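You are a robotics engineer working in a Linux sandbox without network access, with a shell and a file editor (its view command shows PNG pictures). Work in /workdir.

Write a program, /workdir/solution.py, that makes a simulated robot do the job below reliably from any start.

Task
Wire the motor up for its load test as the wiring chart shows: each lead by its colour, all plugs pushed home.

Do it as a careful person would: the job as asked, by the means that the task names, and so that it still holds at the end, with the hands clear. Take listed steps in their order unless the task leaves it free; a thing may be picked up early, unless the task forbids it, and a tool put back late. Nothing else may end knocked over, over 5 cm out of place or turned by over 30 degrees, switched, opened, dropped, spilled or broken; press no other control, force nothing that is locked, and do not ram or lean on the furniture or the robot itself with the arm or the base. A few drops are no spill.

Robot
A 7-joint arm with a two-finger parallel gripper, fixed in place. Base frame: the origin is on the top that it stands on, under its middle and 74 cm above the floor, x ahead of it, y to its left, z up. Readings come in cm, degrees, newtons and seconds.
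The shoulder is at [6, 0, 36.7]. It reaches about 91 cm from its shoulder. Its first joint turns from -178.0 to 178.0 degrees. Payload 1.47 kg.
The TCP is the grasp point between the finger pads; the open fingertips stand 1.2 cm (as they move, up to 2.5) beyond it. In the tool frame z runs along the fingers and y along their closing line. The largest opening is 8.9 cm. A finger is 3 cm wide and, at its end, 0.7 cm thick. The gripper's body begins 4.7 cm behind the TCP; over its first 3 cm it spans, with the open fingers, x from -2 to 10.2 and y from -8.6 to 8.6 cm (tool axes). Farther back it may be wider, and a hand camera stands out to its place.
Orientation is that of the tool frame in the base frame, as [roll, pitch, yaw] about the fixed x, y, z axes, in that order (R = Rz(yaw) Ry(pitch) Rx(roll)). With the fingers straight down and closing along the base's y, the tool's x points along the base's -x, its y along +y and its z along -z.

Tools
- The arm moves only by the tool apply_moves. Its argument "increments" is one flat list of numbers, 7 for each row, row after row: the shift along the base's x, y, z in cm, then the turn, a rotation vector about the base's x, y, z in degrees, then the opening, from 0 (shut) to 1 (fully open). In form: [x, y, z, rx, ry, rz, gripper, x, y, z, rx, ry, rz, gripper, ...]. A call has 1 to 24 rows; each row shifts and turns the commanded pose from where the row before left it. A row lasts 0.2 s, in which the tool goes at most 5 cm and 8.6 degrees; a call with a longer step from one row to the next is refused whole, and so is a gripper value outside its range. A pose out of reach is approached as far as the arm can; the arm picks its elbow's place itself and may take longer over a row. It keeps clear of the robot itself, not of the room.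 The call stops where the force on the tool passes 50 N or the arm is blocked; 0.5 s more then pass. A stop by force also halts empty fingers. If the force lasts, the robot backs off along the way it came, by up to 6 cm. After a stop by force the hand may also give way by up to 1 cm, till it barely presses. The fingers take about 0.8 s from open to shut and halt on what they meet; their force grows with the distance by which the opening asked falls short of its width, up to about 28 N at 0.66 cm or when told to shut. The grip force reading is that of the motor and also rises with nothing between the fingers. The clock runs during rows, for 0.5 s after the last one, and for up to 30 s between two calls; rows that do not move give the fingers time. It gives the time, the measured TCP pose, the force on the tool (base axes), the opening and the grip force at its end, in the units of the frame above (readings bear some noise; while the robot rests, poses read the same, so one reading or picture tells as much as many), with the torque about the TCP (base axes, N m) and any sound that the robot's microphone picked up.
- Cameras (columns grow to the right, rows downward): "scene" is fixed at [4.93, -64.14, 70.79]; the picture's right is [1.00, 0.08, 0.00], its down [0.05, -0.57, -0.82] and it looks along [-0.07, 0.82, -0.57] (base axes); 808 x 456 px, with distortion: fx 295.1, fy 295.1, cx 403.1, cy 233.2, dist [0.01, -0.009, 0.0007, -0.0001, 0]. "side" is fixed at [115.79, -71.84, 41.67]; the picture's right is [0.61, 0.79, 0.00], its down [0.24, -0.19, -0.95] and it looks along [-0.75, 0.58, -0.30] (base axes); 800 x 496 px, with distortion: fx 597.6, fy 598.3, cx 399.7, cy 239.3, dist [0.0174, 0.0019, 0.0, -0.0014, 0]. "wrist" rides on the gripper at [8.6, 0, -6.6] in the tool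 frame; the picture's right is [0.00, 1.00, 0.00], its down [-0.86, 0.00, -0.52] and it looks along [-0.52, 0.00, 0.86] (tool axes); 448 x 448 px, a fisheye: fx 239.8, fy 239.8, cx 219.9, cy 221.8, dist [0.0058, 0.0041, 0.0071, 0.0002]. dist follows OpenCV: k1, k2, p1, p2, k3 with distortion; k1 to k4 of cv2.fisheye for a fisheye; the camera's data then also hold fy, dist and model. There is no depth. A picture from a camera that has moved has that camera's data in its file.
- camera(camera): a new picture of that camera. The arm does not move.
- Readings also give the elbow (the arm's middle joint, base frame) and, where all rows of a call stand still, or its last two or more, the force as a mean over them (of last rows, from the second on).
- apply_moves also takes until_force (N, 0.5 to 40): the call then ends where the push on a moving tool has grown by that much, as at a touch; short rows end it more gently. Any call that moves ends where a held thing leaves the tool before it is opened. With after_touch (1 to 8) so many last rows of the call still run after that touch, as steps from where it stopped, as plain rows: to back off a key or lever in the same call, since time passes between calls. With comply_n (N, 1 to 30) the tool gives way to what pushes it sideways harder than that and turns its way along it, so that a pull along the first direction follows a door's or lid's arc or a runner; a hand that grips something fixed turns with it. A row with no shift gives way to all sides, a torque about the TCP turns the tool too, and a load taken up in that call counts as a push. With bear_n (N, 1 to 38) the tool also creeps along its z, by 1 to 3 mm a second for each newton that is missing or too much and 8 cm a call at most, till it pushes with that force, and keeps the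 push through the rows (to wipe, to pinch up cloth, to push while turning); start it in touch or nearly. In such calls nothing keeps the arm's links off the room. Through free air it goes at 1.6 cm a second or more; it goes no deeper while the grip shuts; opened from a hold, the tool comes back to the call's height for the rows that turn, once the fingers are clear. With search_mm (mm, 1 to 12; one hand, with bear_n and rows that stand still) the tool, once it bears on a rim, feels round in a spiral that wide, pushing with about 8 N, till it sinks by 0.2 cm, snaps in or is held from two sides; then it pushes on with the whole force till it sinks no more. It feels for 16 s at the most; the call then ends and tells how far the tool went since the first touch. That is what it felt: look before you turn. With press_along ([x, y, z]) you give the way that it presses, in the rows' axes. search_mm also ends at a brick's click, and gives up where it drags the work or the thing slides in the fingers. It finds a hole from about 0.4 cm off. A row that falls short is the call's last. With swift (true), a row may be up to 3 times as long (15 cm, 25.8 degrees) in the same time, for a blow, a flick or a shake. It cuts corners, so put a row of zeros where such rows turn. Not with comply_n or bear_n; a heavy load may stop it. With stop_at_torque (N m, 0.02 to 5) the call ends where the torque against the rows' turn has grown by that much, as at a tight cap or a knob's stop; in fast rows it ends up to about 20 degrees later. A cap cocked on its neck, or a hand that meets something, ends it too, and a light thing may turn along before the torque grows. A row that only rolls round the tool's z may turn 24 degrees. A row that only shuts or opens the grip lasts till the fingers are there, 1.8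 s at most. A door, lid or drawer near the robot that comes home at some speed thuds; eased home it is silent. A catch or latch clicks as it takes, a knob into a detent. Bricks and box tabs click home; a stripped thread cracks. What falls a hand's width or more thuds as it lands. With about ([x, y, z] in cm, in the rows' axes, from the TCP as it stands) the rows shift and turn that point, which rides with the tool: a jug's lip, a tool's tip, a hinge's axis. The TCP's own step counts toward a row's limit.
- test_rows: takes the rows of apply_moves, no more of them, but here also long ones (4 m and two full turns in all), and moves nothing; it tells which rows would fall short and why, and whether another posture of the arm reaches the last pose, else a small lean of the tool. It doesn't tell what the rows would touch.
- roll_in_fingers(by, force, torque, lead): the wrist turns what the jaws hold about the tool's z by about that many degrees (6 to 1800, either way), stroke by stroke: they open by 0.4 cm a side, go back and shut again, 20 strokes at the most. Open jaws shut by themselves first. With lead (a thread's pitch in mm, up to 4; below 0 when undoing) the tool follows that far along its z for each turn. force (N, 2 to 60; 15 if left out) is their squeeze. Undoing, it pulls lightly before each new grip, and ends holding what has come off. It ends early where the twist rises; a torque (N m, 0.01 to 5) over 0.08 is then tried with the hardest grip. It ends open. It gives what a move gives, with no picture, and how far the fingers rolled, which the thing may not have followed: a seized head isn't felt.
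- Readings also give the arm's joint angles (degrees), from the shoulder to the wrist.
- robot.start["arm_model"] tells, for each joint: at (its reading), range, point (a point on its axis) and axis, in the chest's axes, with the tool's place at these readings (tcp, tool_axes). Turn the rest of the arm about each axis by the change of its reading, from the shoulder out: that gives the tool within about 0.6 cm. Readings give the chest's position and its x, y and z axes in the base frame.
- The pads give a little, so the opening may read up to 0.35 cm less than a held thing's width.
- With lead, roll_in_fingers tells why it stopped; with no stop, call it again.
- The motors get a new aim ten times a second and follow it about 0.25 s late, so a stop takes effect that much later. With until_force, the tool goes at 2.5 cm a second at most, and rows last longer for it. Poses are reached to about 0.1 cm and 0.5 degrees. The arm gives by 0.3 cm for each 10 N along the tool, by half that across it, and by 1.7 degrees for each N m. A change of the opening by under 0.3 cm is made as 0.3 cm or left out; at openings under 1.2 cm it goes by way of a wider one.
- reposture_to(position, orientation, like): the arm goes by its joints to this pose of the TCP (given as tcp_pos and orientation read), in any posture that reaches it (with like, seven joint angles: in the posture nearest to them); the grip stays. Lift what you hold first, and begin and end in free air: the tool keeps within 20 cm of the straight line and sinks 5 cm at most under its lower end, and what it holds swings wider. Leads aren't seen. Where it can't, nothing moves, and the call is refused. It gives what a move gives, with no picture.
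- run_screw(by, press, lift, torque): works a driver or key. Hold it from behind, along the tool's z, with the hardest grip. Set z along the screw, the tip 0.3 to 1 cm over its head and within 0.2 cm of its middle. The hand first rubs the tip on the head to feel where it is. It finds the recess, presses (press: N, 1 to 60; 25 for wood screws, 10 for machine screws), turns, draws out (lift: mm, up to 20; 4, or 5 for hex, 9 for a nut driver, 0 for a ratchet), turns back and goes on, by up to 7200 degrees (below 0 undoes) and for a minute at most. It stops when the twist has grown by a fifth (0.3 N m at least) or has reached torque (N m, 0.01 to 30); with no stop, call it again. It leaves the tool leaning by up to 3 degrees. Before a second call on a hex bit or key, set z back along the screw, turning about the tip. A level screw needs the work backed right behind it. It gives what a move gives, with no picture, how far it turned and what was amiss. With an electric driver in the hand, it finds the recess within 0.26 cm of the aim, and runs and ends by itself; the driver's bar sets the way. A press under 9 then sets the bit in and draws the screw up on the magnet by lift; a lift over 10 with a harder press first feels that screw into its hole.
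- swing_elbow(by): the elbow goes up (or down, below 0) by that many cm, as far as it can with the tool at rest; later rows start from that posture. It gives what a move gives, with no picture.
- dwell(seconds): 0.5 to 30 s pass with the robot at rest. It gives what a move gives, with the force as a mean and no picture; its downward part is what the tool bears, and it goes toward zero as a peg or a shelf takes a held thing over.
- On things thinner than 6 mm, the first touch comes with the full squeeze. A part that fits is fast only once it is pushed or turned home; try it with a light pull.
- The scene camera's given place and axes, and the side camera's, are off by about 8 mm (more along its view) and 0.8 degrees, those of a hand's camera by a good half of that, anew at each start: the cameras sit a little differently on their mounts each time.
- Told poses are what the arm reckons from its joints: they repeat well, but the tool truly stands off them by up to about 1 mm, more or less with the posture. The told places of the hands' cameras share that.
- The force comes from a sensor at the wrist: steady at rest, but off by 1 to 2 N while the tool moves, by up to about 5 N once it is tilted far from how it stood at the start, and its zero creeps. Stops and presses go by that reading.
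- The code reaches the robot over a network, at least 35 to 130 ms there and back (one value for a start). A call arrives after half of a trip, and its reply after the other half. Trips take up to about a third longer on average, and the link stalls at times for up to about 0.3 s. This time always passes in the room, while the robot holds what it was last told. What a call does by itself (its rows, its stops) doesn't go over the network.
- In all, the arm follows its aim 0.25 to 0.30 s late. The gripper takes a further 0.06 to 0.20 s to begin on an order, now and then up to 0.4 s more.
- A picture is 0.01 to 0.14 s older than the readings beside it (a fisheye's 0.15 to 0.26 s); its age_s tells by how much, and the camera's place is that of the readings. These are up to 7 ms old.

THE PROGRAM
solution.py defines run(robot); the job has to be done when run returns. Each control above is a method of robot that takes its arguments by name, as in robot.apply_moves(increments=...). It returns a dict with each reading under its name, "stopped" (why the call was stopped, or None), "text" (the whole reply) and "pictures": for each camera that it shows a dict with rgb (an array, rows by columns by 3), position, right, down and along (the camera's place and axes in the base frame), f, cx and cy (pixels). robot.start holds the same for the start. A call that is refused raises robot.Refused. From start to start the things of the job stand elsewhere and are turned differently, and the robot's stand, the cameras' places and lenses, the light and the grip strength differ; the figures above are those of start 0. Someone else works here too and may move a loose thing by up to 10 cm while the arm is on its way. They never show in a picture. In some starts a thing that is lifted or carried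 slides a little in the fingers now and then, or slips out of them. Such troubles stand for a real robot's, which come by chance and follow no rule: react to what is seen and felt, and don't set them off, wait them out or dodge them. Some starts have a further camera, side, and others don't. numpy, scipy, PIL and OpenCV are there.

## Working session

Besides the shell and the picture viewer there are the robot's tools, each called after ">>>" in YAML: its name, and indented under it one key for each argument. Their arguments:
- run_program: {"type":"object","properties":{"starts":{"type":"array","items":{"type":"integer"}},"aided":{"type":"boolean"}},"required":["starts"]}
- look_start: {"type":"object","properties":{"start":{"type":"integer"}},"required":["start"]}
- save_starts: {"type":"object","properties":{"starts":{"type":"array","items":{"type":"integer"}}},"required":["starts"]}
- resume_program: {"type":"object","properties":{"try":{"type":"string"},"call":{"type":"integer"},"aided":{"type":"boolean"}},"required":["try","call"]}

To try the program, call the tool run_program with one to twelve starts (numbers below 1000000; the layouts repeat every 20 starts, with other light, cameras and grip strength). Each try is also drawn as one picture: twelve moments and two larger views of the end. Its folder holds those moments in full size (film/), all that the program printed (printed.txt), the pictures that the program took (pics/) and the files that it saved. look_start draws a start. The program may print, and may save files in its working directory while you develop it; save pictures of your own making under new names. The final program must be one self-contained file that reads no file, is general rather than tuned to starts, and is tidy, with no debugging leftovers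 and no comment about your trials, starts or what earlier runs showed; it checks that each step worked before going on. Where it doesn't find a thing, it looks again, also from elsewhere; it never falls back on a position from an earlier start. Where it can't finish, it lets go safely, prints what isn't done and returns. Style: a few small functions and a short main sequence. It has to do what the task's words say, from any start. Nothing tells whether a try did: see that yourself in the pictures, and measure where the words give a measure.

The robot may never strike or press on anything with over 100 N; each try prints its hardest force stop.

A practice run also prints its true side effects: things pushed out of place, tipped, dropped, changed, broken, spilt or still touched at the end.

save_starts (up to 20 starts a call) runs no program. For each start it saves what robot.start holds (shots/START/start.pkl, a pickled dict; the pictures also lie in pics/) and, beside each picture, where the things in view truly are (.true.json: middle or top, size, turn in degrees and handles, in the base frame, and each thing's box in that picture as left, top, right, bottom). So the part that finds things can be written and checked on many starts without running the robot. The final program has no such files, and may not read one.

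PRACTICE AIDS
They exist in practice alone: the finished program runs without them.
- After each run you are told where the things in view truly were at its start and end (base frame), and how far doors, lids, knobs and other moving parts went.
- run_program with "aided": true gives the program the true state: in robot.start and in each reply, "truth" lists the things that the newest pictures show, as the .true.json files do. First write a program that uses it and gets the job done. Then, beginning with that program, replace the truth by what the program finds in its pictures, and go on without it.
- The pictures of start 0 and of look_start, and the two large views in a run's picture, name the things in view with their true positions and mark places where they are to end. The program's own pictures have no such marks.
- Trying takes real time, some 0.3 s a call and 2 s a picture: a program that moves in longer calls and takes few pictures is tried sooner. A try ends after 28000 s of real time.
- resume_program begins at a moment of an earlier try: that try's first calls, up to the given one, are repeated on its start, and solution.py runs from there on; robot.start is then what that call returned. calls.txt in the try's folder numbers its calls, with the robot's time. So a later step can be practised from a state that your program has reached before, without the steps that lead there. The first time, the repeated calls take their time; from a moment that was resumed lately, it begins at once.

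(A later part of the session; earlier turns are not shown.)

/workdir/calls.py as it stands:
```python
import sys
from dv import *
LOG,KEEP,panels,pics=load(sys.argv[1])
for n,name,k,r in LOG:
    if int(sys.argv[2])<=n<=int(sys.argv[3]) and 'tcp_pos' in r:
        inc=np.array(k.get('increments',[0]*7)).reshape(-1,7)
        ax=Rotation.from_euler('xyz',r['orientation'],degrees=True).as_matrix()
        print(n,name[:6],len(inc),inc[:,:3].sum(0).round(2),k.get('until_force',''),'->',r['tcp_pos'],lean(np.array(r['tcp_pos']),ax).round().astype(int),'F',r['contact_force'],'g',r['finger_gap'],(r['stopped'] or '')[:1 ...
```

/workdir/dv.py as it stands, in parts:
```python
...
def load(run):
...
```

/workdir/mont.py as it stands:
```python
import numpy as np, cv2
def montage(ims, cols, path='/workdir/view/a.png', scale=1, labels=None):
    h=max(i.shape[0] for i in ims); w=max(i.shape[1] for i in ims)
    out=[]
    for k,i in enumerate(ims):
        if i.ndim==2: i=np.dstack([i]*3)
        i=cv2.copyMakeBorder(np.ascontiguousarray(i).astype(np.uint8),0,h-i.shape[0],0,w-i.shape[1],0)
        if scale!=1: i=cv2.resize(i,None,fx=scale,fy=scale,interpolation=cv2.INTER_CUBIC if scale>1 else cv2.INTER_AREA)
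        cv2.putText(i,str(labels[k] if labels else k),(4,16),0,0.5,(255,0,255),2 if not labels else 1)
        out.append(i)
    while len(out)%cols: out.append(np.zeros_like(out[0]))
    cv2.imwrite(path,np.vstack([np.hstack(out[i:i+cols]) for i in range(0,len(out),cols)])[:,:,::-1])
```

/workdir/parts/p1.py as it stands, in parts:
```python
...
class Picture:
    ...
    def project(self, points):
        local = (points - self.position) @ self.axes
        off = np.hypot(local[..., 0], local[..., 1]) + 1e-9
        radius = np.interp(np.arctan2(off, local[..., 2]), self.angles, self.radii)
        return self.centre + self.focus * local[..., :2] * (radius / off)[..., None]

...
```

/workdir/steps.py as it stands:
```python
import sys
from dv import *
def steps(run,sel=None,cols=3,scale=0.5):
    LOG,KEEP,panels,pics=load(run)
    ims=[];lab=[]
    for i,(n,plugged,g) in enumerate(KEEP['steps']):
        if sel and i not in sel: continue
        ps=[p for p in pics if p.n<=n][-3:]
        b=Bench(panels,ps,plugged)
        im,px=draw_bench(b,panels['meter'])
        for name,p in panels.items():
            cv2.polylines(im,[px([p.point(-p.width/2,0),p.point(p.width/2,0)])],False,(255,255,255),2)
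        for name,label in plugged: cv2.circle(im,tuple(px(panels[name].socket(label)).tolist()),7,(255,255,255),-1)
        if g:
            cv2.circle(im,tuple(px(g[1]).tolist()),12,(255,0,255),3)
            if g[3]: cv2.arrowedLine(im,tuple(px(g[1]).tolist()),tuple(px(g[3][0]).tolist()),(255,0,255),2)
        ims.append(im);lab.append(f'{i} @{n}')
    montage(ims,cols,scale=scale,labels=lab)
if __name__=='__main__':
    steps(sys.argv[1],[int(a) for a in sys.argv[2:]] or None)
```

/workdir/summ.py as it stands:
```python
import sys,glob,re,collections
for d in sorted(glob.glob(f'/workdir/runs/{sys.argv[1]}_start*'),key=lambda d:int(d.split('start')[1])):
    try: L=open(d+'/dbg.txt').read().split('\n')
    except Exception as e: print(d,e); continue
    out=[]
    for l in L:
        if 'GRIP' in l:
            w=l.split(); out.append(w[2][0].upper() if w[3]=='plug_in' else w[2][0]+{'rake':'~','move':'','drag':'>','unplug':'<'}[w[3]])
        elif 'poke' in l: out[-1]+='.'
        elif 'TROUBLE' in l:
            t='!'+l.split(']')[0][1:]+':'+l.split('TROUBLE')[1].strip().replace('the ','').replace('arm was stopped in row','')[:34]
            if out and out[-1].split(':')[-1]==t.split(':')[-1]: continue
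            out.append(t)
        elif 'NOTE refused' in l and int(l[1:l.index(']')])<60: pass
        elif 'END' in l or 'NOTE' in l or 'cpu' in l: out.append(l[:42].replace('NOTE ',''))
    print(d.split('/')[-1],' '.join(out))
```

>>> run_program:
  starts: [14,18,19,12,7,0,1,2,3,4,5,6]
  aided: true

```text
start 14: the program ran to its end; ended at 933 s after 528 calls; force stops 0; side effects: none; picture: runs/019_start14/film.png
truly, at the start (base frame, cm): red test lead middle [25.5, -19.2, 0.3]; red test plug middle [11.4, -14.6, 0.7], turned 177.0 degrees; red test plug middle [39.7, -23.9, 0.7], turned 121.0 degrees; yellow test lead middle [67.2, -13.8, 0.3]; yellow test plug middle [52.3, -13.5, 0.7], turned -145.0 degrees; yellow test plug middle [82.1, -14.0, 0.7], turned 167.0 degrees; blue test lead middle [47.4, -27.5, 0.3]; blue test plug middle [18.1, -29.8, 0.7], turned -170.0 degrees; blue test plug middle [76.7, -25.2, 0.7], turned 166.0 degrees; green test lead middle [46.4, -33.9, 0.3]; green test plug middle [12.5, -33.1, 0.7], turned -148.0 degrees; green test plug middle [80.3, -34.8, 0.7], turned -158.0 degrees
truly, at the end (base frame, cm): red test lead middle [39.2, -20.3, 3.1]; red test plug middle [35.8, -12.8, 4.2], turned 3.0 degrees; red test plug middle [46.8, -12.8, 4.2], turned -148.0 degrees; yellow test lead middle [57.7, -21.1, 4.0]; yellow test plug middle [53.2, -12.8, 4.2], turned -43.0 degrees; yellow test plug middle [64.2, -12.8, 4.2], turned 12.0 degrees; blue test lead middle [50.0, -24.4, 1.4]; blue test plug middle [31.0, -12.8, 4.2], turned 12.0 degrees; blue test plug middle [69.0, -12.8, 4.2], turned -144.0 degrees; green test lead middle [49.8, -26.0, 1.5]; green test plug middle [26.2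, -12.8, 4.2], turned 35.0 degrees; green test plug middle [73.8, -12.8, 4.2], turned -179.0 degrees

start 18: the program ran to its end; ended at 1741 s after 882 calls; force stops 0; side effects: none; picture: runs/019_start18/film.png
truly, at the start (base frame, cm): red test lead middle [32.6, -13.3, 0.3]; red test plug middle [18.7, -18.0, 0.7], turned 151.0 degrees; red test plug middle [46.5, -8.9, 0.7], turned 31.0 degrees; yellow test lead middle [74.9, -10.2, 0.3]; yellow test plug middle [61.2, -15.9, 0.7], turned -124.0 degrees; yellow test plug middle [88.7, -4.5, 0.7], turned -167.0 degrees; blue test lead middle [46.3, -10.9, 0.3]; blue test plug middle [17.1, -13.3, 0.7], turned 118.0 degrees; blue test plug middle [75.6, -8.7, 0.7], turned -140.0 degrees; green test lead middle [49.9, -22.7, 0.3]; green test plug middle [16.0, -21.6, 0.7], turned -148.0 degrees; green test plug middle [83.8, -23.8, 0.7], turned -158.0 degrees
truly, at the end (base frame, cm): red test lead middle [39.4, -15.1, 2.3]; red test plug middle [35.8, -7.8, 4.2], turned 180.0 degrees; red test plug middle [46.8, -7.8, 4.2], turned -138.0 degrees; yellow test lead middle [57.6, -16.1, 3.7]; yellow test plug middle [53.2, -7.8, 4.2], turned -29.0 degrees; yellow test plug middle [64.2, -7.8, 4.2], turned 95.0 degrees; blue test lead middle [46.4, -12.8, 4.2]; blue test plug middle [69.0, -7.8, 4.2], turned 53.0 degrees; blue test plug middle [31.0, -7.8, 4.2], turned -162.0 degrees; green test lead middle [50.9, -20.2, 1.4]; green test plug middle [26.2, -7.8, 4.2], turned 164.0 degrees; green test plug middle [73.8, -7.8, 4.2], turned -150.0 degrees

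start 19: the program ran to its end; ended at 1555 s after 831 calls; force stops 0; side effects: none; picture: runs/019_start19/film.png
truly, at the start (base frame, cm): red test lead middle [40.2, -9.3, 0.3]; red test plug middle [25.6, -12.6, 0.7], turned -154.0 degrees; red test plug middle [54.7, -6.0, 0.7], turned 147.0 degrees; yellow test lead middle [58.6, -9.7, 0.8]; yellow test plug middle [45.0, -3.7, 0.7], turned 30.0 degrees; yellow test plug middle [72.5, -15.2, 0.7], turned -162.0 degrees; blue test lead middle [56.2, -16.6, 0.3]; blue test plug middle [27.4, -22.0, 0.7], turned 41.0 degrees; blue test plug middle [85.5, -13.3, 0.7], turned -163.0 degrees; green test lead middle [41.9, -20.6, 0.3]; green test plug middle [8.5, -15.5, 0.7], turned 179.0 degrees; green test plug middle [75.4, -25.8, 0.7], turned -178.0 degrees
truly, at the end (base frame, cm): red test lead middle [41.2, -11.1, 3.6]; red test plug middle [35.8, -2.8, 4.2], turned 0.0 degrees; red test plug middle [46.8, -2.8, 4.2], turned 0.0 degrees; yellow test lead middle [59.6, -10.4, 3.3]; yellow test plug middle [53.2, -2.8, 4.2], turned 77.0 degrees; yellow test plug middle [64.2, -2.8, 4.2], turned -180.0 degrees; blue test lead middle [50.3, -15.1, 1.7]; blue test plug middle [31.0, -2.8, 4.2], turned 132.0 degrees; blue test plug middle [69.0, -2.8, 4.2], turned -23.0 degrees; green test lead middle [51.1, -14.5, 1.4]; green test plug middle [26.2, -2.8, 4.2], turned 63.0 degrees; green test plug middle [73.8, -2.8, 4.2], turned -145.0 degrees

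start 12: the program ran to its end; ended at 1091 s after 571 calls; force stops 0; side effects: none; picture: runs/019_start12/film.png
truly, at the start (base frame, cm): red test lead middle [41.1, -4.3, 0.3]; red test plug middle [27.4, -10.4, 0.7], turned -141.0 degrees; red test plug middle [54.7, 1.7, 0.7], turned 163.0 degrees; yellow test lead middle [73.3, -5.4, 0.3]; yellow test plug middle [59.2, -10.4, 0.7], turned -124.0 degrees; yellow test plug middle [87.3, -0.4, 0.7], turned -173.0 degrees; blue test lead middle [37.7, -13.3, 0.3]; blue test plug middle [8.4, -15.2, 0.7], turned -171.0 degrees; blue test plug middle [67.1, -11.5, 0.7], turned 165.0 degrees; green test lead middle [40.9, -20.9, 0.3]; green test plug middle [7.0, -20.6, 0.7], turned -147.0 degrees; green test plug middle [74.8, -21.2, 0.7], turned -157.0 degrees
truly, at the end (base frame, cm): red test lead middle [40.2, -6.1, 3.4]; red test plug middle [35.8, 2.2, 4.2], turned -179.0 degrees; red test plug middle [46.8, 2.2, 4.2], turned -127.0 degrees; yellow test lead middle [59.9, -6.0, 3.7]; yellow test plug middle [53.2, 2.2, 4.2], turned 149.0 degrees; yellow test plug middle [64.2, 2.2, 4.2], turned -176.0 degrees; blue test lead middle [49.7, -10.0, 1.8]; blue test plug middle [31.0, 2.2, 4.2], turned 124.0 degrees; blue test plug middle [69.0, 2.2, 4.2], turned 45.0 degrees; green test lead middle [48.4, -10.6, 1.8]; green test plug middle [26.2, 2.1, 4.2], turned 180.0 degrees; green test plug middle [73.8, 2.1, 4.2], turned -6.0 degrees

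start 7: the program ran to its end; ended at 1170 s after 655 calls; force stops 0; side effects: none; picture: runs/019_start7/film.png
truly, at the start (base frame, cm): red test lead middle [41.3, -4.3, 0.3]; red test plug middle [27.0, -8.7, 0.7], turned -148.0 degrees; red test plug middle [55.5, 0.1, 0.7], turned 156.0 degrees; yellow test lead middle [61.0, -4.9, 0.3]; yellow test plug middle [46.2, -6.9, 0.7], turned -136.0 degrees; yellow test plug middle [75.7, -2.9, 0.7], turned 175.0 degrees; blue test lead middle [55.1, -13.0, 0.3]; blue test plug middle [25.7, -12.7, 0.7], turned -175.0 degrees; blue test plug middle [84.5, -13.3, 0.7], turned 161.0 degrees; green test lead middle [40.3, -18.3, 0.3]; green test plug middle [6.7, -14.2, 0.7], turned -153.0 degrees; green test plug middle [74.0, -22.3, 0.7], turned -163.0 degrees
truly, at the end (base frame, cm): red test lead middle [41.9, -6.2, 4.2]; red test plug middle [35.8, 2.2, 4.2], turned 33.0 degrees; red test plug middle [46.8, 2.2, 4.2], turned 0.0 degrees; yellow test lead middle [59.8, -6.0, 3.3]; yellow test plug middle [53.2, 2.2, 4.2], turned 29.0 degrees; yellow test plug middle [64.2, 2.2, 4.2], turned -177.0 degrees; blue test lead middle [52.9, -8.5, 1.5]; blue test plug middle [31.0, 2.2, 4.2], turned 16.0 degrees; blue test plug middle [69.0, 2.2, 4.2], turned -161.0 degrees; green test lead middle [49.1, -9.8, 1.5]; green test plug middle [26.2, 2.2, 4.2], turned -179.0 degrees; green test plug middle [73.8, 2.2, 4.2], turned -3.0 degrees

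start 0: the program ran to its end; ended at 1164 s after 594 calls; force stops 0; side effects: none; picture: runs/019_start0/film.png
truly, at the start (base frame, cm): red test lead middle [33.2, -12.0, 0.3]; red test plug middle [18.9, -7.8, 0.7], turned 175.0 degrees; red test plug middle [47.5, -16.2, 0.7], turned 125.0 degrees; yellow test lead middle [70.2, -17.7, 0.6]; yellow test plug middle [58.9, -25.6, 0.7], turned 51.0 degrees; yellow test plug middle [84.6, -14.8, 0.7], turned 157.0 degrees; blue test lead middle [55.0, -15.1, 0.3]; blue test plug middle [26.2, -9.1, 0.7], turned 139.0 degrees; blue test plug middle [83.6, -20.8, 0.7], turned -159.0 degrees; green test lead middle [42.8, -20.8, 0.3]; green test plug middle [9.4, -26.7, 0.7], turned -155.0 degrees; green test plug middle [76.2, -14.8, 0.7], turned 14.0 degrees
truly, at the end (base frame, cm): red test lead middle [40.0, -15.8, 2.9]; red test plug middle [35.8, -7.8, 4.2], turned 158.0 degrees; red test plug middle [46.8, -7.8, 4.2], turned -157.0 degrees; yellow test lead middle [57.5, -15.9, 4.2]; yellow test plug middle [53.2, -7.9, 4.2], turned 180.0 degrees; yellow test plug middle [64.2, -7.8, 4.2], turned 40.0 degrees; blue test lead middle [50.0, -19.9, 1.5]; blue test plug middle [31.0, -7.8, 4.2], turned 142.0 degrees; blue test plug middle [69.0, -7.8, 4.2], turned -103.0 degrees; green test lead middle [49.1, -18.6, 1.7]; green test plug middle [26.2, -7.8, 4.2], turned 156.0 degrees; green test plug middle [73.8, -7.8, 4.2], turned -20.0 degrees

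start 1: the program ran to its end; ended at 987 s after 524 calls; force stops 0; side effects: none; picture: runs/019_start1/film.png
truly, at the start (base frame, cm): red test lead middle [37.4, -15.2, 0.5]; red test plug middle [23.0, -18.6, 0.7], turned 43.0 degrees; red test plug middle [51.6, -10.6, 0.7], turned 50.0 degrees; yellow test lead middle [55.3, -17.4, 0.5]; yellow test plug middle [40.5, -19.5, 0.7], turned 5.0 degrees; yellow test plug middle [70.0, -15.4, 0.8], turned 93.0 degrees; blue test lead middle [54.6, -19.7, 0.3]; blue test plug middle [25.7, -14.2, 0.7], turned -128.0 degrees; blue test plug middle [83.4, -25.3, 0.7], turned 94.0 degrees; green test lead middle [48.9, -21.1, 0.3]; green test plug middle [15.7, -27.8, 0.7], turned 158.0 degrees; green test plug middle [82.1, -14.4, 0.7], turned 131.0 degrees
truly, at the end (base frame, cm): red test lead middle [40.0, -15.8, 2.8]; red test plug middle [35.8, -7.8, 4.2], turned 152.0 degrees; red test plug middle [46.8, -7.8, 4.2], turned 19.0 degrees; yellow test lead middle [59.7, -16.1, 3.2]; yellow test plug middle [53.2, -7.8, 4.2], turned 160.0 degrees; yellow test plug middle [64.2, -7.8, 4.2], turned -133.0 degrees; blue test lead middle [52.5, -18.7, 1.7]; blue test plug middle [31.0, -7.8, 4.2], turned 17.0 degrees; blue test plug middle [69.0, -7.8, 4.2], turned -164.0 degrees; green test lead middle [48.9, -20.2, 1.4]; green test plug middle [26.2, -7.8, 4.2], turned 14.0 degrees; green test plug middle [73.8, -7.8, 4.2], turned -145.0 degrees

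start 2: the program ran to its end; ended at 1533 s after 765 calls; force stops 0; side effects: none; picture: runs/019_start2/film.png
truly, at the start (base frame, cm): red test lead middle [28.2, -10.9, 0.3]; red test plug middle [20.5, 1.8, 0.7], turned 118.0 degrees; red test plug middle [36.3, -23.4, 0.7], turned 88.0 degrees; yellow test lead middle [41.8, -39.9, 0.5]; yellow test plug middle [30.3, -30.5, 0.7], turned -36.0 degrees; yellow test plug middle [52.8, -50.0, 0.7], turned -160.0 degrees; blue test lead middle [42.3, -31.7, 0.3]; blue test plug middle [22.3, -10.2, 0.7], turned 140.0 degrees; blue test plug middle [62.3, -53.2, 0.7], turned 118.0 degrees; green test lead middle [38.5, -37.1, 0.3]; green test plug middle [17.1, -10.8, 0.7], turned 163.0 degrees; green test plug middle [60.0, -63.3, 0.7], turned 156.0 degrees
truly, at the end (base frame, cm): red test lead middle [32.3, -26.6, 3.1]; red test plug middle [33.9, -16.7, 4.2], turned 115.0 degrees; red test plug middle [41.7, -24.5, 4.2], turned 146.0 degrees; yellow test lead middle [44.2, -38.9, 3.3]; yellow test plug middle [46.2, -29.1, 4.2], turned 150.0 degrees; yellow test plug middle [54.0, -36.7, 4.2], turned -94.0 degrees; blue test lead middle [38.4, -33.3, 1.4]; blue test plug middle [30.6, -13.3, 4.2], turned 125.0 degrees; blue test plug middle [57.4, -40.1, 4.2], turned 127.0 degrees; green test lead middle [37.1, -35.1, 1.4]; green test plug middle [27.1, -9.9, 4.2], turned 130.0 degrees; green test plug middle [60.8, -43.5, 4.2], turned 141.0 degrees

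start 3: the program ran to its end; ended at 1314 s after 669 calls; force stops 1, the hardest at 58 N; side effects: none; picture: runs/019_start3/film.png
truly, at the start (base frame, cm): red test lead middle [26.5, -11.1, 0.3]; red test plug middle [20.9, 2.7, 0.7], turned 127.0 degrees; red test plug middle [32.2, -24.9, 0.7], turned 71.0 degrees; yellow test lead middle [48.9, -38.7, 0.3]; yellow test plug middle [39.4, -27.2, 0.7], turned 165.0 degrees; yellow test plug middle [58.3, -50.2, 0.7], turned 117.0 degrees; blue test lead middle [33.3, -34.3, 0.3]; blue test plug middle [17.1, -10.0, 0.7], turned 78.0 degrees; blue test plug middle [49.7, -57.0, 0.7], turned -136.0 degrees; green test lead middle [36.4, -39.9, 0.3]; green test plug middle [12.2, -16.0, 0.7], turned 141.0 degrees; green test plug middle [60.5, -63.6, 0.7], turned 179.0 degrees
truly, at the end (base frame, cm): red test lead middle [31.9, -26.3, 3.3]; red test plug middle [33.9, -16.7, 4.2], turned -34.0 degrees; red test plug middle [41.7, -24.4, 4.2], turned -61.0 degrees; yellow test lead middle [47.1, -38.3, 2.4]; yellow test plug middle [46.3, -29.0, 4.2], turned -45.0 degrees; yellow test plug middle [54.0, -36.8, 4.2], turned 166.0 degrees; blue test lead middle [35.6, -35.4, 1.7]; blue test plug middle [30.5, -13.3, 4.2], turned 115.0 degrees; blue test plug middle [57.4, -40.1, 4.2], turned 165.0 degrees; green test lead middle [37.0, -33.9, 1.2]; green test plug middle [27.2, -9.9, 4.2], turned 134.0 degrees; green test plug middle [60.8, -43.5, 4.2], turned -107.0 degrees

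start 4: the program ran to its end; ended at 763 s after 434 calls; force stops 0; side effects: none; picture: runs/019_start4/film.png
truly, at the start (base frame, cm): red test lead middle [32.3, -21.1, 0.3]; red test plug middle [17.6, -23.0, 0.7], turned -158.0 degrees; red test plug middle [47.1, -19.1, 0.7], turned 147.0 degrees; yellow test lead middle [69.4, -23.1, 0.3]; yellow test plug middle [54.5, -24.8, 0.7], turned -137.0 degrees; yellow test plug middle [84.1, -21.4, 0.7], turned 174.0 degrees; blue test lead middle [47.6, -22.7, 0.3]; blue test plug middle [18.9, -28.9, 0.7], turned -162.0 degrees; blue test plug middle [76.3, -16.5, 0.7], turned 174.0 degrees; green test lead middle [38.3, -33.2, 0.3]; green test plug middle [4.4, -32.0, 0.7], turned -149.0 degrees; green test plug middle [72.2, -34.4, 0.7], turned -159.0 degrees
truly, at the end (base frame, cm): red test lead middle [40.1, -21.0, 3.3]; red test plug middle [35.8, -12.8, 4.2], turned 31.0 degrees; red test plug middle [46.8, -12.8, 4.2], turned -13.0 degrees; yellow test lead middle [59.9, -21.0, 3.3]; yellow test plug middle [53.2, -12.8, 4.2], turned 174.0 degrees; yellow test plug middle [64.2, -12.8, 4.2], turned 147.0 degrees; blue test lead middle [48.0, -22.4, 1.6]; blue test plug middle [31.0, -12.8, 4.2], turned -7.0 degrees; blue test plug middle [69.0, -12.8, 4.2], turned -117.0 degrees; green test lead middle [49.7, -25.7, 1.4]; green test plug middle [26.2, -12.8, 4.2], turned 116.0 degrees; green test plug middle [73.8, -12.8, 4.2], turned -176.0 degrees

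start 5: the program ran to its end; ended at 847 s after 494 calls; force stops 0; side effects: none; picture: runs/019_start5/film.png
truly, at the start (base frame, cm): red test lead middle [37.8, -25.7, 0.5]; red test plug middle [24.0, -20.4, 0.7], turned -22.0 degrees; red test plug middle [52.1, -28.0, 0.7], turned 10.0 degrees; yellow test lead middle [69.3, -14.8, 0.4]; yellow test plug middle [54.9, -19.4, 0.7], turned 167.0 degrees; yellow test plug middle [83.4, -10.5, 0.7], turned 151.0 degrees; blue test lead middle [52.7, -31.4, 0.3]; blue test plug middle [23.3, -31.4, 0.7], turned -168.0 degrees; blue test plug middle [82.1, -31.4, 0.7], turned 167.0 degrees; green test lead middle [39.9, -25.7, 0.3]; green test plug middle [6.1, -26.9, 0.7], turned 127.0 degrees; green test plug middle [73.8, -25.7, 0.7], turned -113.0 degrees
truly, at the end (base frame, cm): red test lead middle [42.7, -19.9, 2.6]; red test plug middle [35.8, -12.8, 4.2], turned -178.0 degrees; red test plug middle [46.8, -12.8, 4.2], turned 20.0 degrees; yellow test lead middle [58.0, -20.8, 4.1]; yellow test plug middle [53.2, -12.8, 4.2], turned 4.0 degrees; yellow test plug middle [64.2, -12.8, 4.2], turned 148.0 degrees; blue test lead middle [50.5, -25.0, 1.7]; blue test plug middle [31.0, -12.8, 4.2], turned 23.0 degrees; blue test plug middle [69.0, -12.8, 4.2], turned -129.0 degrees; green test lead middle [48.6, -23.2, 1.5]; green test plug middle [26.2, -12.8, 4.2], turned 88.0 degrees; green test plug middle [73.8, -12.8, 4.2], turned 178.0 degrees

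start 6: the program ran to its end; ended at 2208 s after 1096 calls; force stops 0; side effects: none; picture: runs/019_start6/film.png
truly, at the start (base frame, cm): red test lead middle [31.9, -4.4, 0.3]; red test plug middle [17.4, -1.1, 0.7], turned -178.0 degrees; red test plug middle [46.4, -7.6, 0.7], turned 127.0 degrees; yellow test lead middle [69.1, -11.8, 0.4]; yellow test plug middle [54.5, -12.7, 0.7], turned 11.0 degrees; yellow test plug middle [83.9, -12.0, 0.7], turned 136.0 degrees; blue test lead middle [57.4, -14.8, 0.3]; blue test plug middle [28.9, -8.6, 0.7], turned -144.0 degrees; blue test plug middle [86.4, -18.9, 0.7], turned 161.0 degrees; green test lead middle [40.6, -13.4, 0.3]; green test plug middle [6.7, -15.6, 0.7], turned -161.0 degrees; green test plug middle [74.3, -10.9, 0.7], turned 3.0 degrees
truly, at the end (base frame, cm): red test lead middle [42.2, -11.1, 3.7]; red test plug middle [35.8, -2.8, 4.2], turned 50.0 degrees; red test plug middle [46.8, -2.8, 4.2], turned -180.0 degrees; yellow test lead middle [57.5, -10.7, 2.8]; yellow test plug middle [53.2, -2.8, 4.2], turned 21.0 degrees; yellow test plug middle [64.2, -2.8, 4.2], turned -67.0 degrees; blue test lead middle [50.5, -15.0, 1.5]; blue test plug middle [31.0, -2.8, 4.2], turned 19.0 degrees; blue test plug middle [69.0, -2.8, 4.2], turned -155.0 degrees; green test lead middle [48.8, -14.3, 1.5]; green test plug middle [26.2, -2.8, 4.2], turned 100.0 degrees; green test plug middle [73.8, -2.8, 4.2], turned -143.0 degrees
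```

```bash
cd /workdir && cp solution.py v4dev.py; python summ.py 019; ls runs/019_start3; grep -B12 -A3 "force on the tool passed\|TROUBLE the arm" runs/019_start3/dbg.txt | cut -c1-220 | tail -24
```

```text
019_start0 r> b~ R. Y. r> r R. B. b B. y> !380:lead is caught [392] hooked g> Y. G. g> g G. [592] END 8 short 0.18 cpu 92
019_start1 r~ R. r R. y y Y. B. b B. G. Y. g G. [522] END 8 short 0.12 cpu 73
019_start2 r~ r~ !82:fingers did not get all way down r~ r> b> g> g> r r r R.. Y. r R. y Y. B. g~ g~ g> !573:fingers did not get all way down g~ !590:lead is caught g~ !607:lead is caught B. G. g G. [763] END 8 short 0.17 cpu 139
019_start3 r~ y~ r> g> g> R. R. y Y. y y Y.... b !442:arm was force on tool passed its l [452] hooked B. b B. G. g G. [667] END 8 short 0.25 cpu 109
019_start4 b> R. R. y Y. Y. B. B. G. G. [432] END 8 short 0.17 cpu 35
019_start5 y~ y> b> R. r R. Y. Y. B. B. G. G. [492] END 8 short 0.17 cpu 31
019_start6 r~ r~ b> g> [118] refused reposture_to [21.58, -1 R.. r R. Y. B. b B. G. Y !436:fingers did not get all way down y !453:fingers did not get all way down y< y Y. y> y y y g> !646:fingers did not get all way down g> !663:fingers did not get all way down g< g> !701:fingers did not get all way down g> !718:fingers did not get all way down g> !735:fingers did not get all way down g> !752:fingers did not get all way down g> !769:fingers did not get all way down g> !786:fingers did not get all way down g> G.. y> y Y !936:fingers did not get all way down y> y Y. g G. [1093] END 8 short 0.16 cpu 240
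019_start7 r~ y> g> r R. r R. Y.. B. y> Y.. b B.. G. N< G. G. [653] END 8 short 0.28 cpu 67
019_start12 r~ b> g> R. R. Y. Y. B. B. !357:lead is caught b> G. g> G. b> !518:hand is caught in a lead B. [570] END 8 short 0.23 cpu 65
019_start14 r> y~ y~ y> g> R. r R. Y. Y. B. B. G. G. [526] END 8 short 0.14 cpu 40
019_start18 r~ b> [83] refused reposture_to [23.2, -13. b~ b> y> R. r R. Y. b> Y.... G. g G. b> b b B..... b> B !712:fingers did not get all way down b> b> B !785:blue plug did not go in b b B. [879] END 8 short 0.18 cpu 146
019_start19 r> r> g> R. y y> R !217: 2: held thing left tool; commande r y> !257:fingers did not get all way down y> !274:fingers did not get all way down y> !291:fingers did not get all way down y> b> r R. y~ Y. Y......... !617:yellow plug did not go in Y. B. B. G. G. [829] END 8 short 0.12 cpu 126
calls.txt
dbg.txt
film
film.png
log.pkl
pics
printed.txt
solution.py
[368]   fit insert yellow [-0.0, 0.11, 0.22, 0.0, 0.95] 0.07
[378]   poke False F 16.79 d 0.34
[389]   poke False F 17.43 d 0.34
[399]   poke False F 17.43 d 0.33
[415]   poke True F 15.54 d 1.94
[427]   fit plugs_in_sockets red [-0.05, 0.01, 0.0, 0.1, 0.01] 0.01
[427]   fit plugs_in_sockets red [-0.07, -0.04, 0.0, 0.29, -0.01] 0.02
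[427]   fit plugs_in_sockets yellow [-0.12, 0.02, -0.0, -0.12, -0.05] 0.01
[427]   fit plugs_in_sockets yellow [-0.13, 0.01, -0.0, 0.63, -0.03] 0.02
[427] GRIP blue move ('motor', 'N') cost 4.37 [49.98, -60.06, 3.01] [68.47, -35.0, 0.0] n 4
[432]   fit aim blue [-0.09, -0.09, 0.0, -1.28, 0.0] 0.01
[435]   gap 1.32
[442] TROUBLE the arm was the force on the tool passed its limit at 58 N (the readings are from after the stop); the commanded pose is now the measured one
[452] NOTE hooked
[461]   fit plugs_in_sockets red [-0.05, -0.0, -0.0, 0.27, -0.01] 0.01
[461]   fit plugs_in_sockets red [-0.08, -0.03, 0.0, -0.23, 0.0] 0.02
```

```bash
cd /workdir && sed -i 's/\[:150\]/[:60]/' calls.py && python calls.py 019_start3 435 452; echo; python calls.py 019_start12 503 520; echo; python calls.py 019_start0 375 393
```

```text
435 apply_ 3 [0. 0. 0.]  -> [49.94, -60.04, 3.03] [ 67 -35   0] F [-0.4, 0.3, 0.4] g 1.32 
436 apply_ 2 [0. 0. 6.] 7 -> [49.89, -60.02, 9.05] [ 67 -35   0] F [-0.6, 0.3, -0.6] g 1.32 
437 apply_ 13 [ 6.89 10.38 -0.04] 7 -> [56.9, -49.59, 9.06] [165 -35   0] F [0.5, 0.2, -0.9] g 1.32 
438 apply_ 2 [-0.12 -0.05 -4.55] 5 -> [56.77, -49.62, 4.46] [165 -35   0] F [0.0, 0.2, -1.1] g 1.32 
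439 apply_ 8 [ 0.01 -0.02 -1.45] 2 -> [56.74, -49.66, 3.09] [165 -35   0] F [0.4, 0.1, 0.1] g 1.32 stopped in row 8: the force on the tool changed by as much a
440 apply_ 3 [0. 0. 0.]  -> [56.72, -49.66, 3.23] [165 -35   0] F [0.2, 0.3, -0.9] g 2.32 
441 apply_ 5 [ 0.    0.   16.77] 5 -> [56.68, -49.63, 19.92] [165 -35   0] F [0.4, 0.2, -0.9] g 2.32 
442 repost 1 [0 0 0]  -> [62.55, -40.12, 14.86] [ 79   8 -19] F [-1.3, -0.9, -1.4] g 2.32 the force on the tool passed its limit at 58 N (the readings
443 apply_ 2 [0.   0.   5.14] 5 -> [62.53, -40.14, 14.97] [ 79   8 -19] F [-0.5, -1.3, 0.0] g 2.32 stopped in row 1: the force on the tool changed by as much a
444 apply_ 1 [0.02 0.02 1.39] 5 -> [62.45, -40.23, 15.49] [ 79   8 -19] F [-3.0, -2.6, 4.0] g 2.32 stopped in row 1: the force on the tool changed by as much a
445 apply_ 1 [-2.35  0.6   0.87] 5 -> [61.0, -39.59, 15.84] [ 79   8 -19] F [1.0, -0.6, -0.8] g 2.32 stopped in row 1: the force on the tool changed by as much a
446 apply_ 2 [0.   0.   4.16] 5 -> [60.95, -39.65, 15.88] [ 79   8 -19] F [0.2, -0.5, -0.6] g 2.32 stopped in row 1: the force on the tool changed by as much a
447 apply_ 1 [ 1.6  -0.47  0.48] 5 -> [62.46, -40.19, 16.33] [ 78   7 -19] F [-1.2, -1.8, -1.1] g 2.32 stopped in row 1: the force on the tool changed by as much a
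448 apply_ 1 [ 2.54 -0.42  0.03] 5 -> [62.51, -40.27, 16.34] [ 78   7 -19] F [-0.6, -2.2, -1.0] g 2.32 stopped in row 1: the force on the tool changed by as much a
449 apply_ 1 [0.   0.   3.66] 5 -> [62.48, -40.19, 16.87] [ 78   8 -19] F [-3.2, -0.6, 3.0] g 2.36 stopped in row 1: the force on the tool changed by as much a
450 apply_ 1 [ 0.07  0.07 -0.51] 5 -> [62.38, -40.14, 16.57] [ 78   8 -19] F [-2.1, -2.2, -3.9] g 2.36 stopped in row 1: the force on the tool changed by as much a
451 apply_ 1 [-0.32 -2.43 -0.21] 5 -> [62.1, -42.57, 16.63] [ 79   8 -19] F [0.0, 0.1, -0.6] g 2.32 
452 apply_ 1 [0.   0.   3.37] 5 -> [62.08, -42.56, 20.0] [ 79   8 -19] F [-0.1, 0.2, -0.9] g 2.32 

503 apply_ 1 [0. 0. 2.] 7 -> [52.12, -11.4, 4.53] [38  0  0] F [-0.3, 0.6, 0.4] g 0.36 
504 apply_ 3 [-6.91 -4.07 -0.03] 7 -> [45.17, -15.42, 4.48] [31  0  0] F [0.2, 0.5, -0.1] g 0.36 
505 apply_ 5 [ 0.    0.   -1.77] 3 -> [45.26, -15.47, 2.74] [31  0  0] F [0.2, 0.3, 0.6] g 0.36 
506 apply_ 3 [0. 0. 0.]  -> [45.25, -15.46, 2.73] [31  0  0] F [0.2, 0.2, 0.4] g 1.55 
507 apply_ 5 [ 0.    0.   17.27] 5 -> [45.31, -15.31, 18.21] [31  0  0] F [2.8, 2.8, -1.9] g 1.52 stopped in row 5: the force on the tool changed by as much a
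508 apply_ 4 [ -0.06  -0.15 -13.98] 5 -> [45.13, -15.64, 4.24] [31  0  0] F [-0.4, 0.0, 0.1] g 1.55 
509 apply_ 1 [-1.16  2.33 -0.01] 5 -> [44.0, -13.3, 4.26] [31  0  0] F [-0.1, 0.7, 0.3] g 1.55 
510 apply_ 4 [ 0.    0.   15.74] 5 -> [44.07, -13.19, 19.29] [31  0  0] F [2.8, 1.4, -1.3] g 1.55 stopped in row 4: the force on the tool changed by as much a
511 apply_ 4 [  1.18  -2.27 -15.06] 5 -> [45.15, -15.57, 4.28] [31  0  0] F [-0.5, 0.4, 0.6] g 1.55 
512 apply_ 1 [ 1.38 -2.04 -0.05] 5 -> [46.51, -17.63, 4.26] [31  0  0] F [-0.4, 0.2, -0.2] g 1.52 
513 apply_ 4 [ 0.    0.   15.74] 5 -> [46.38, -17.24, 16.83] [31  0  0] F [-1.1, 3.4, -1.9] g 1.55 stopped in row 4: the force on the tool changed by as much a
514 apply_ 4 [ -1.13   1.78 -12.6 ] 5 -> [45.38, -15.83, 4.31] [31  0 -1] F [0.0, -0.1, 0.6] g 1.55 
515 apply_ 1 [-2.28 -0.91 -0.08] 5 -> [43.49, -16.61, 4.31] [31  0 -1] F [2.2, 1.0, 0.2] g 1.55 stopped in row 1: the force on the tool changed by as much a
516 apply_ 4 [ 0.    0.   15.69] 5 -> [43.57, -16.49, 13.66] [31  1 -1] F [2.7, 1.8, -0.8] g 1.55 stopped in row 3: the force on the tool changed by as much a
517 apply_ 3 [ 1.68  1.03 -9.43] 5 -> [45.15, -15.6, 4.14] [31 -1  0] F [-0.3, 0.2, -0.6] g 1.55 
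518 apply_ 1 [2.25 1.42 0.09] 5 -> [47.43, -14.13, 4.26] [31  0  0] F [-0.2, 0.1, 0.3] g 1.55 
519 apply_ 4 [ 0.    0.   15.74] 10 -> [47.39, -14.2, 20.07] [31  0  0] F [-0.4, -0.2, -0.2] g 1.55 
520 repost 1 [0 0 0]  -> [48.83, -1.66, 20.02] [ 90 -10   0] F [0.2, -0.2, 0.5] g 1.55 

376 apply_ 2 [-0.05  0.   -4.47] 5 -> [62.63, -16.54, 4.04] [161   0   0] F [1.6, 0.6, 0.3] g 1.6 
377 apply_ 8 [-0.04  0.04 -1.54] 3 -> [62.63, -16.38, 2.5] [161   0   0] F [1.9, 0.5, 0.8] g 1.6 
378 apply_ 3 [0. 0. 0.]  -> [62.64, -16.38, 2.5] [161   0   0] F [1.8, 0.4, -0.1] g 0.29 
379 apply_ 1 [0. 0. 2.] 7 -> [62.6, -16.42, 4.51] [161   0   0] F [1.9, 0.0, -0.2] g 0.29 
380 apply_ 4 [-1.556e+01 -3.690e+00 -1.000e-02] 7 -> [48.95, -19.37, 4.58] [185   0   0] F [4.3, 3.7, 0.4] g 0.29 stopped in row 4: the force on the tool changed by as much a
381 apply_ 5 [ 0.    0.   -1.87] 3 -> [49.08, -19.41, 2.84] [185  -1   0] F [5.6, 5.5, 1.5] g 0.29 
382 apply_ 3 [0. 0. 0.]  -> [49.22, -19.3, 2.93] [185  -1   0] F [1.5, 0.2, 0.0] g 1.56 
383 apply_ 5 [ 0.    0.   17.07] 5 -> [49.01, -19.46, 7.82] [184   0   0] F [4.0, 2.8, -1.5] g 1.6 stopped in row 2: the force on the tool changed by as much a
384 apply_ 1 [ 0.21  0.16 -3.39] 5 -> [49.06, -19.54, 4.5] [185   0   0] F [1.6, 0.4, 0.2] g 1.56 
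385 apply_ 1 [ 0.36 -2.25 -0.07] 5 -> [49.43, -20.26, 4.45] [184  -1  -1] F [2.9, 2.5, 0.1] g 1.6 stopped in row 1: the force on the tool changed by as much a
386 apply_ 4 [ 0.    0.   15.55] 5 -> [49.48, -19.86, 8.0] [185  -1  -1] F [3.7, 2.9, -1.2] g 1.6 stopped in row 2: the force on the tool changed by as much a
387 apply_ 1 [-0.26  0.56 -3.57] 5 -> [49.1, -19.51, 4.5] [184   0   0] F [1.6, 0.3, 0.0] g 1.56 
388 apply_ 1 [-0.08  2.7  -0.07] 5 -> [49.0, -16.82, 4.48] [185  -1   0] F [1.4, -0.1, -0.1] g 1.56 
389 apply_ 4 [ 0.    0.   15.52] 5 -> [49.19, -16.63, 12.72] [185  -1   0] F [3.9, 1.6, -2.7] g 1.6 stopped in row 3: the force on the tool changed by as much a
390 apply_ 3 [ 0.03 -2.67 -8.29] 5 -> [49.07, -19.49, 4.49] [184   0   0] F [1.3, 0.3, 0.0] g 1.56 
391 apply_ 1 [ 2.64  0.39 -0.06] 5 -> [51.78, -19.02, 4.43] [185   0   0] F [1.3, 0.2, 0.2] g 1.56 
392 apply_ 4 [ 0.    0.   15.57] 5 -> [51.76, -19.01, 20.03] [185   0   0] F [1.4, 0.2, -0.2] g 1.56 
393 repost 1 [0 0 0]  -> [48.98, -11.51, 20.03] [ 90 -10   0] F [1.2, 0.0, -0.1] g 1.56 
```

```bash
cd /workdir && grep -n "GRIP" runs/019_start6/dbg.txt | cat -n | sed -n 11,34p | cut -c1-135; python steps.py 019_start6 10 11 12 13 14 15 17 19 20 21 22 27 29 30 31
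```

```text
    11	51:[350] GRIP blue plug_in ('motor', 'N') cost 0.2 [74.68, -18.12, 2.93] [28.54, 17.0, 0.0] n 4
    12	61:[392] GRIP green plug_in ('supply', 'E') cost 0.5 [24.51, -20.27, 2.93] [163.83, 17.0, 0.0] n 5
    13	72:[429] GRIP yellow plug_in ('motor', 'L') cost 13.72 [75.12, -12.54, 2.93] [1.36, 17.0, 0.0] n 6
    14	82:[446] GRIP yellow move ('motor', 'L') cost 16.86 [75.72, -12.54, 3.01] [180.75, -35.0, 0.0] n 6
    15	92:[463] GRIP yellow unplug ('motor', 'L') cost 18.2 [53.14, -4.62, 6.48] [90.07, 17.0, 0.0] n 6
    16	101:[484] GRIP yellow move ('meter', 'OUT') cost 3.63 [50.59, -17.48, 2.9] [117.29, -0.0, 0.0] n 5
    17	111:[507] GRIP yellow plug_in ('meter', 'OUT') cost 1.29 [52.15, -10.41, 2.93] [125.03, 17.0, 0.0] n 5
    18	123:[548] GRIP yellow drag ('motor', 'L') cost 9.75 [63.69, -11.97, 2.5] [146.0, -0.0, 0.0] n 6
    19	132:[570] GRIP yellow move ('motor', 'L') cost 14.49 [62.56, -11.7, 2.9] [155.0, -0.0, 0.0] n 6
    20	142:[593] GRIP yellow move ('motor', 'L') cost 5.8 [62.96, -19.5, 2.9] [1.48, -0.0, 0.0] n 6
    21	152:[616] GRIP yellow move ('motor', 'L') cost 6.75 [65.9, -18.64, 2.9] [-0.89, -0.0, 0.0] n 6
    22	162:[639] GRIP green drag ('motor', 'E') cost -20.47 [60.82, -18.0, 2.5] [12.92, -0.0, 0.0] n 6
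    23	171:[656] GRIP green drag ('motor', 'E') cost -15.46 [60.77, -18.0, 2.5] [12.7, -0.0, 0.0] n 6
    24	180:[673] GRIP green unplug ('motor', 'E') cost -12 [26.15, -4.76, 6.48] [90.09, 17.0, 0.0] n 6
    25	189:[694] GRIP green drag ('motor', 'E') cost -8.92 [57.62, -17.25, 2.5] [-9.03, -0.0, 0.0] n 5
    26	198:[711] GRIP green drag ('motor', 'E') cost -7.7 [54.7, -16.76, 2.5] [4.11, -0.0, 0.0] n 5
    27	207:[728] GRIP green drag ('motor', 'E') cost -6.47 [51.74, -17.61, 2.5] [22.03, -0.0, 0.0] n 5
    28	216:[745] GRIP green drag ('motor', 'E') cost -5.08 [49.1, -18.72, 2.5] [16.77, -0.0, 0.0] n 5
    29	225:[762] GRIP green drag ('motor', 'E') cost -4.01 [46.33, -19.27, 2.5] [9.19, -0.0, 0.0] n 5
    30	234:[779] GRIP green drag ('motor', 'E') cost -2.62 [43.04, -19.73, 2.5] [7.06, -0.0, 0.0] n 5
    31	243:[796] GRIP green drag ('motor', 'E') cost -1.61 [38.53, -20.01, 2.5] [-2.82, -0.0, 0.0] n 5
    32	252:[818] GRIP green plug_in ('motor', 'E') cost 0.5 [60.58, -12.98, 2.93] [14.16, 17.0, 0.0] n 5
    33	266:[884] GRIP yellow drag ('motor', 'L') cost 9.97 [56.09, -14.96, 2.5] [152.59, -0.0, 0.0] n 6
    34	276:[906] GRIP yellow move ('motor', 'L') cost 7.7 [61.35, -16.52, 2.9] [-5.43, -0.0, 0.0] n 6
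```

View /workdir/view/a.png

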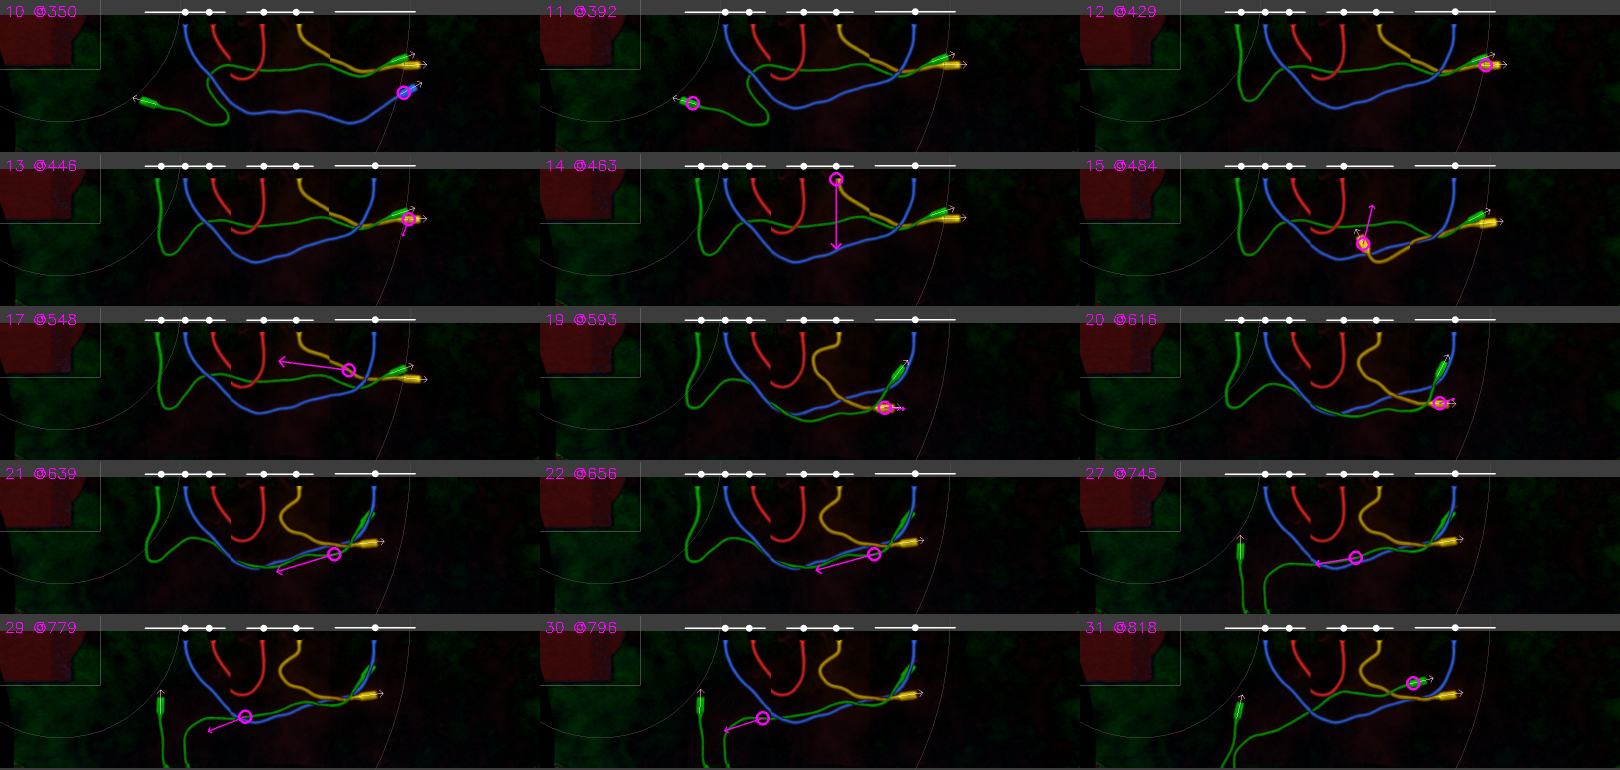

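```bash
cd /workdir && cat > t15.py <<'E'
import sys
from dv import *
# close pictures of failed descents, with the finger soles drawn
ims=[];lab=[]
for run,ns in (('019_start6',(646,701,735,769,436,936)),('019_start19',(257,274,291)),('019_start2',(573,)),('019_start18',(712,)),('018_start17',(119,))):
    LOG,KEEP,panels,pics=load(run)
    for n in ns:
        p=[p for p in pics if p.n<=n][-1]; r=LOG[n-1][3]
        tcp=np.array(r['tcp_pos']); ax=Rotation.from_euler('xyz',r['orientation'],degrees=True).as_matrix(); g=r['finger_gap']
        im=cv2.resize(np.clip(p.rgb*(140/np.median(p.rgb.max(2))).clip(1,3),0,255).astype(np.uint8),None,fx=2,fy=2)
        for s in (-1,1):
            c=tcp+np.array([[-1.5,s*g/2,2.5],[1.5,s*g/2,2.5],[1.5,s*(g/2+.7),2.5],[-1.5,s*(g/2+.7),2.5]])@ax.T
            cv2.polylines(im,[(p.project(c)*2+.5).astype(np.int32)],True,(255,0,255),1)
        m=(p.project(tcp+2.5*ax[:,2])*2).astype(int)
        ims.append(im[max(m[1]-170,0):m[1]+130,m[0]-150:m[0]+150]); lab.append(f'{run[9:]} {n} z{tcp[2]} F{r["contact_force"]}')
montage(ims,4,labels=lab)
E
python t15.py
```

```text
(no output)
```

View /workdir/view/a.png

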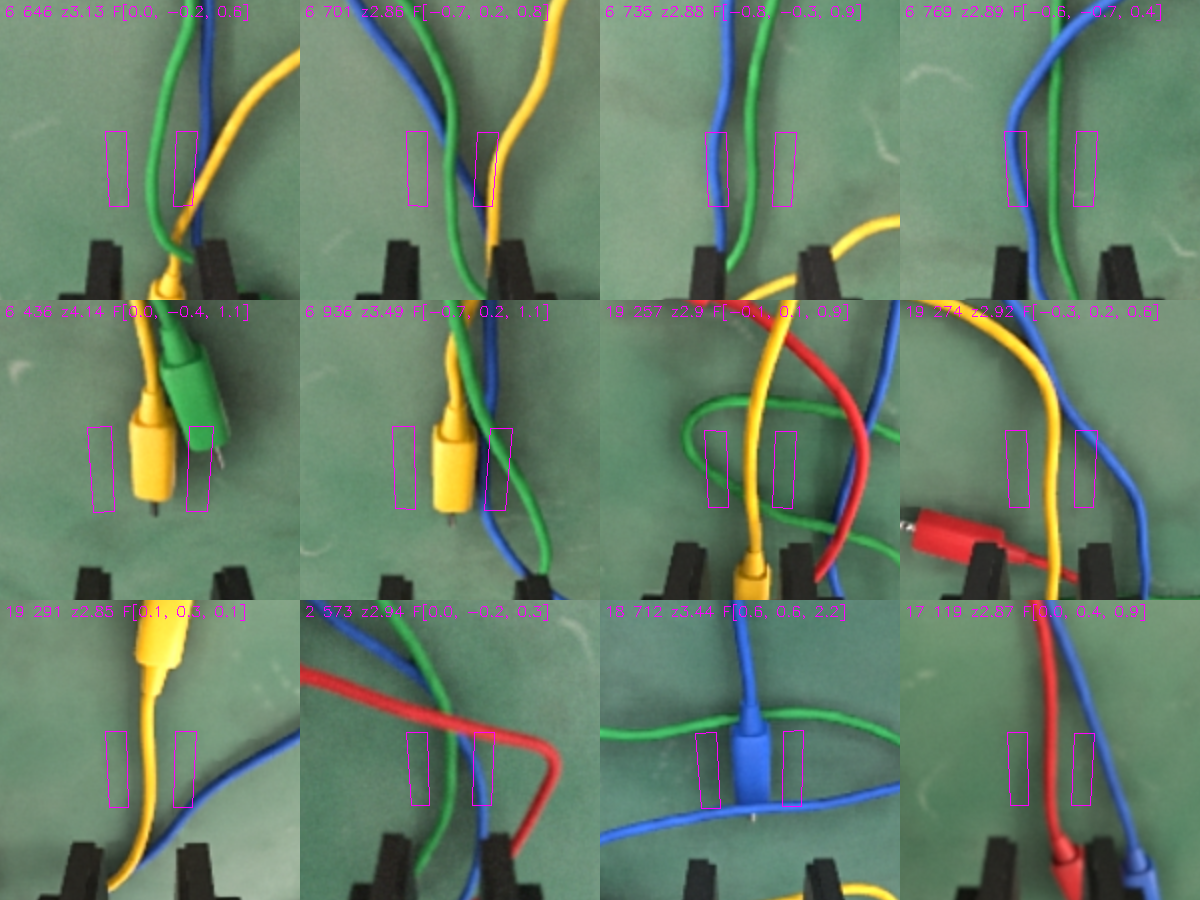

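```bash
cd /workdir && cat > solution.py <<'E'
def run(robot):
    for c in ("wrist", "scene"):
        robot.camera(camera=c)
    r = robot.apply_moves(increments=[0,0,0,0,0,0,0.5]*4)
    print(r["contact_force"], r["finger_gap"])
    for c in ("wrist", "scene"):
        robot.camera(camera=c)
E
sed -n 505,509p runs/019_start12/calls.txt | cut -c1-100
```

```text
505 941.8 s apply_moves
506 943.4 s apply_moves
507 950.5 s apply_moves
508 956.8 s apply_moves
509 958.4 s apply_moves
```

>>> resume_program:
  try: "019_start12"
  call: 507
  aided: true

```text
start 12: the program ran to its end; ended at 953 s after 5 calls; force stops 0; side effects: lt green lead is still touched; picture: runs/020_start12/film.png
truly, at the start (base frame, cm): red test lead middle [41.1, -4.3, 0.3]; red test plug middle [27.4, -10.4, 0.7], turned -141.0 degrees; red test plug middle [54.7, 1.7, 0.7], turned 163.0 degrees; yellow test lead middle [73.3, -5.4, 0.3]; yellow test plug middle [59.2, -10.4, 0.7], turned -124.0 degrees; yellow test plug middle [87.3, -0.4, 0.7], turned -173.0 degrees; blue test lead middle [37.7, -13.3, 0.3]; blue test plug middle [8.4, -15.2, 0.7], turned -171.0 degrees; blue test plug middle [67.1, -11.5, 0.7], turned 165.0 degrees; green test lead middle [40.9, -20.9, 0.3]; green test plug middle [7.0, -20.6, 0.7], turned -147.0 degrees; green test plug middle [74.8, -21.2, 0.7], turned -157.0 degrees
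truly, at the end (base frame, cm): red test lead middle [40.2, -6.1, 3.4]; red test plug middle [35.8, 2.2, 4.2], turned -179.0 degrees; red test plug middle [46.8, 2.2, 4.2], turned -127.0 degrees; yellow test lead middle [59.7, -5.5, 5.9]; yellow test plug middle [53.2, 2.2, 4.2], turned 133.0 degrees; yellow test plug middle [64.2, 2.2, 4.2], turned -169.0 degrees; blue test lead middle [32.3, -14.9, 1.0]; blue test plug middle [31.0, 2.2, 4.2], turned 122.0 degrees; blue test plug middle [53.1, -10.9, 0.7], turned 179.0 degrees; green test lead middle [48.9, -9.9, 10.0]; green test plug middle [26.3, 2.1, 4.3], turned -156.0 degrees; green test plug middle [73.7, 2.2, 4.2], turned 90.0 degrees
[0.6, 4.4, -2.7] 4.39
```

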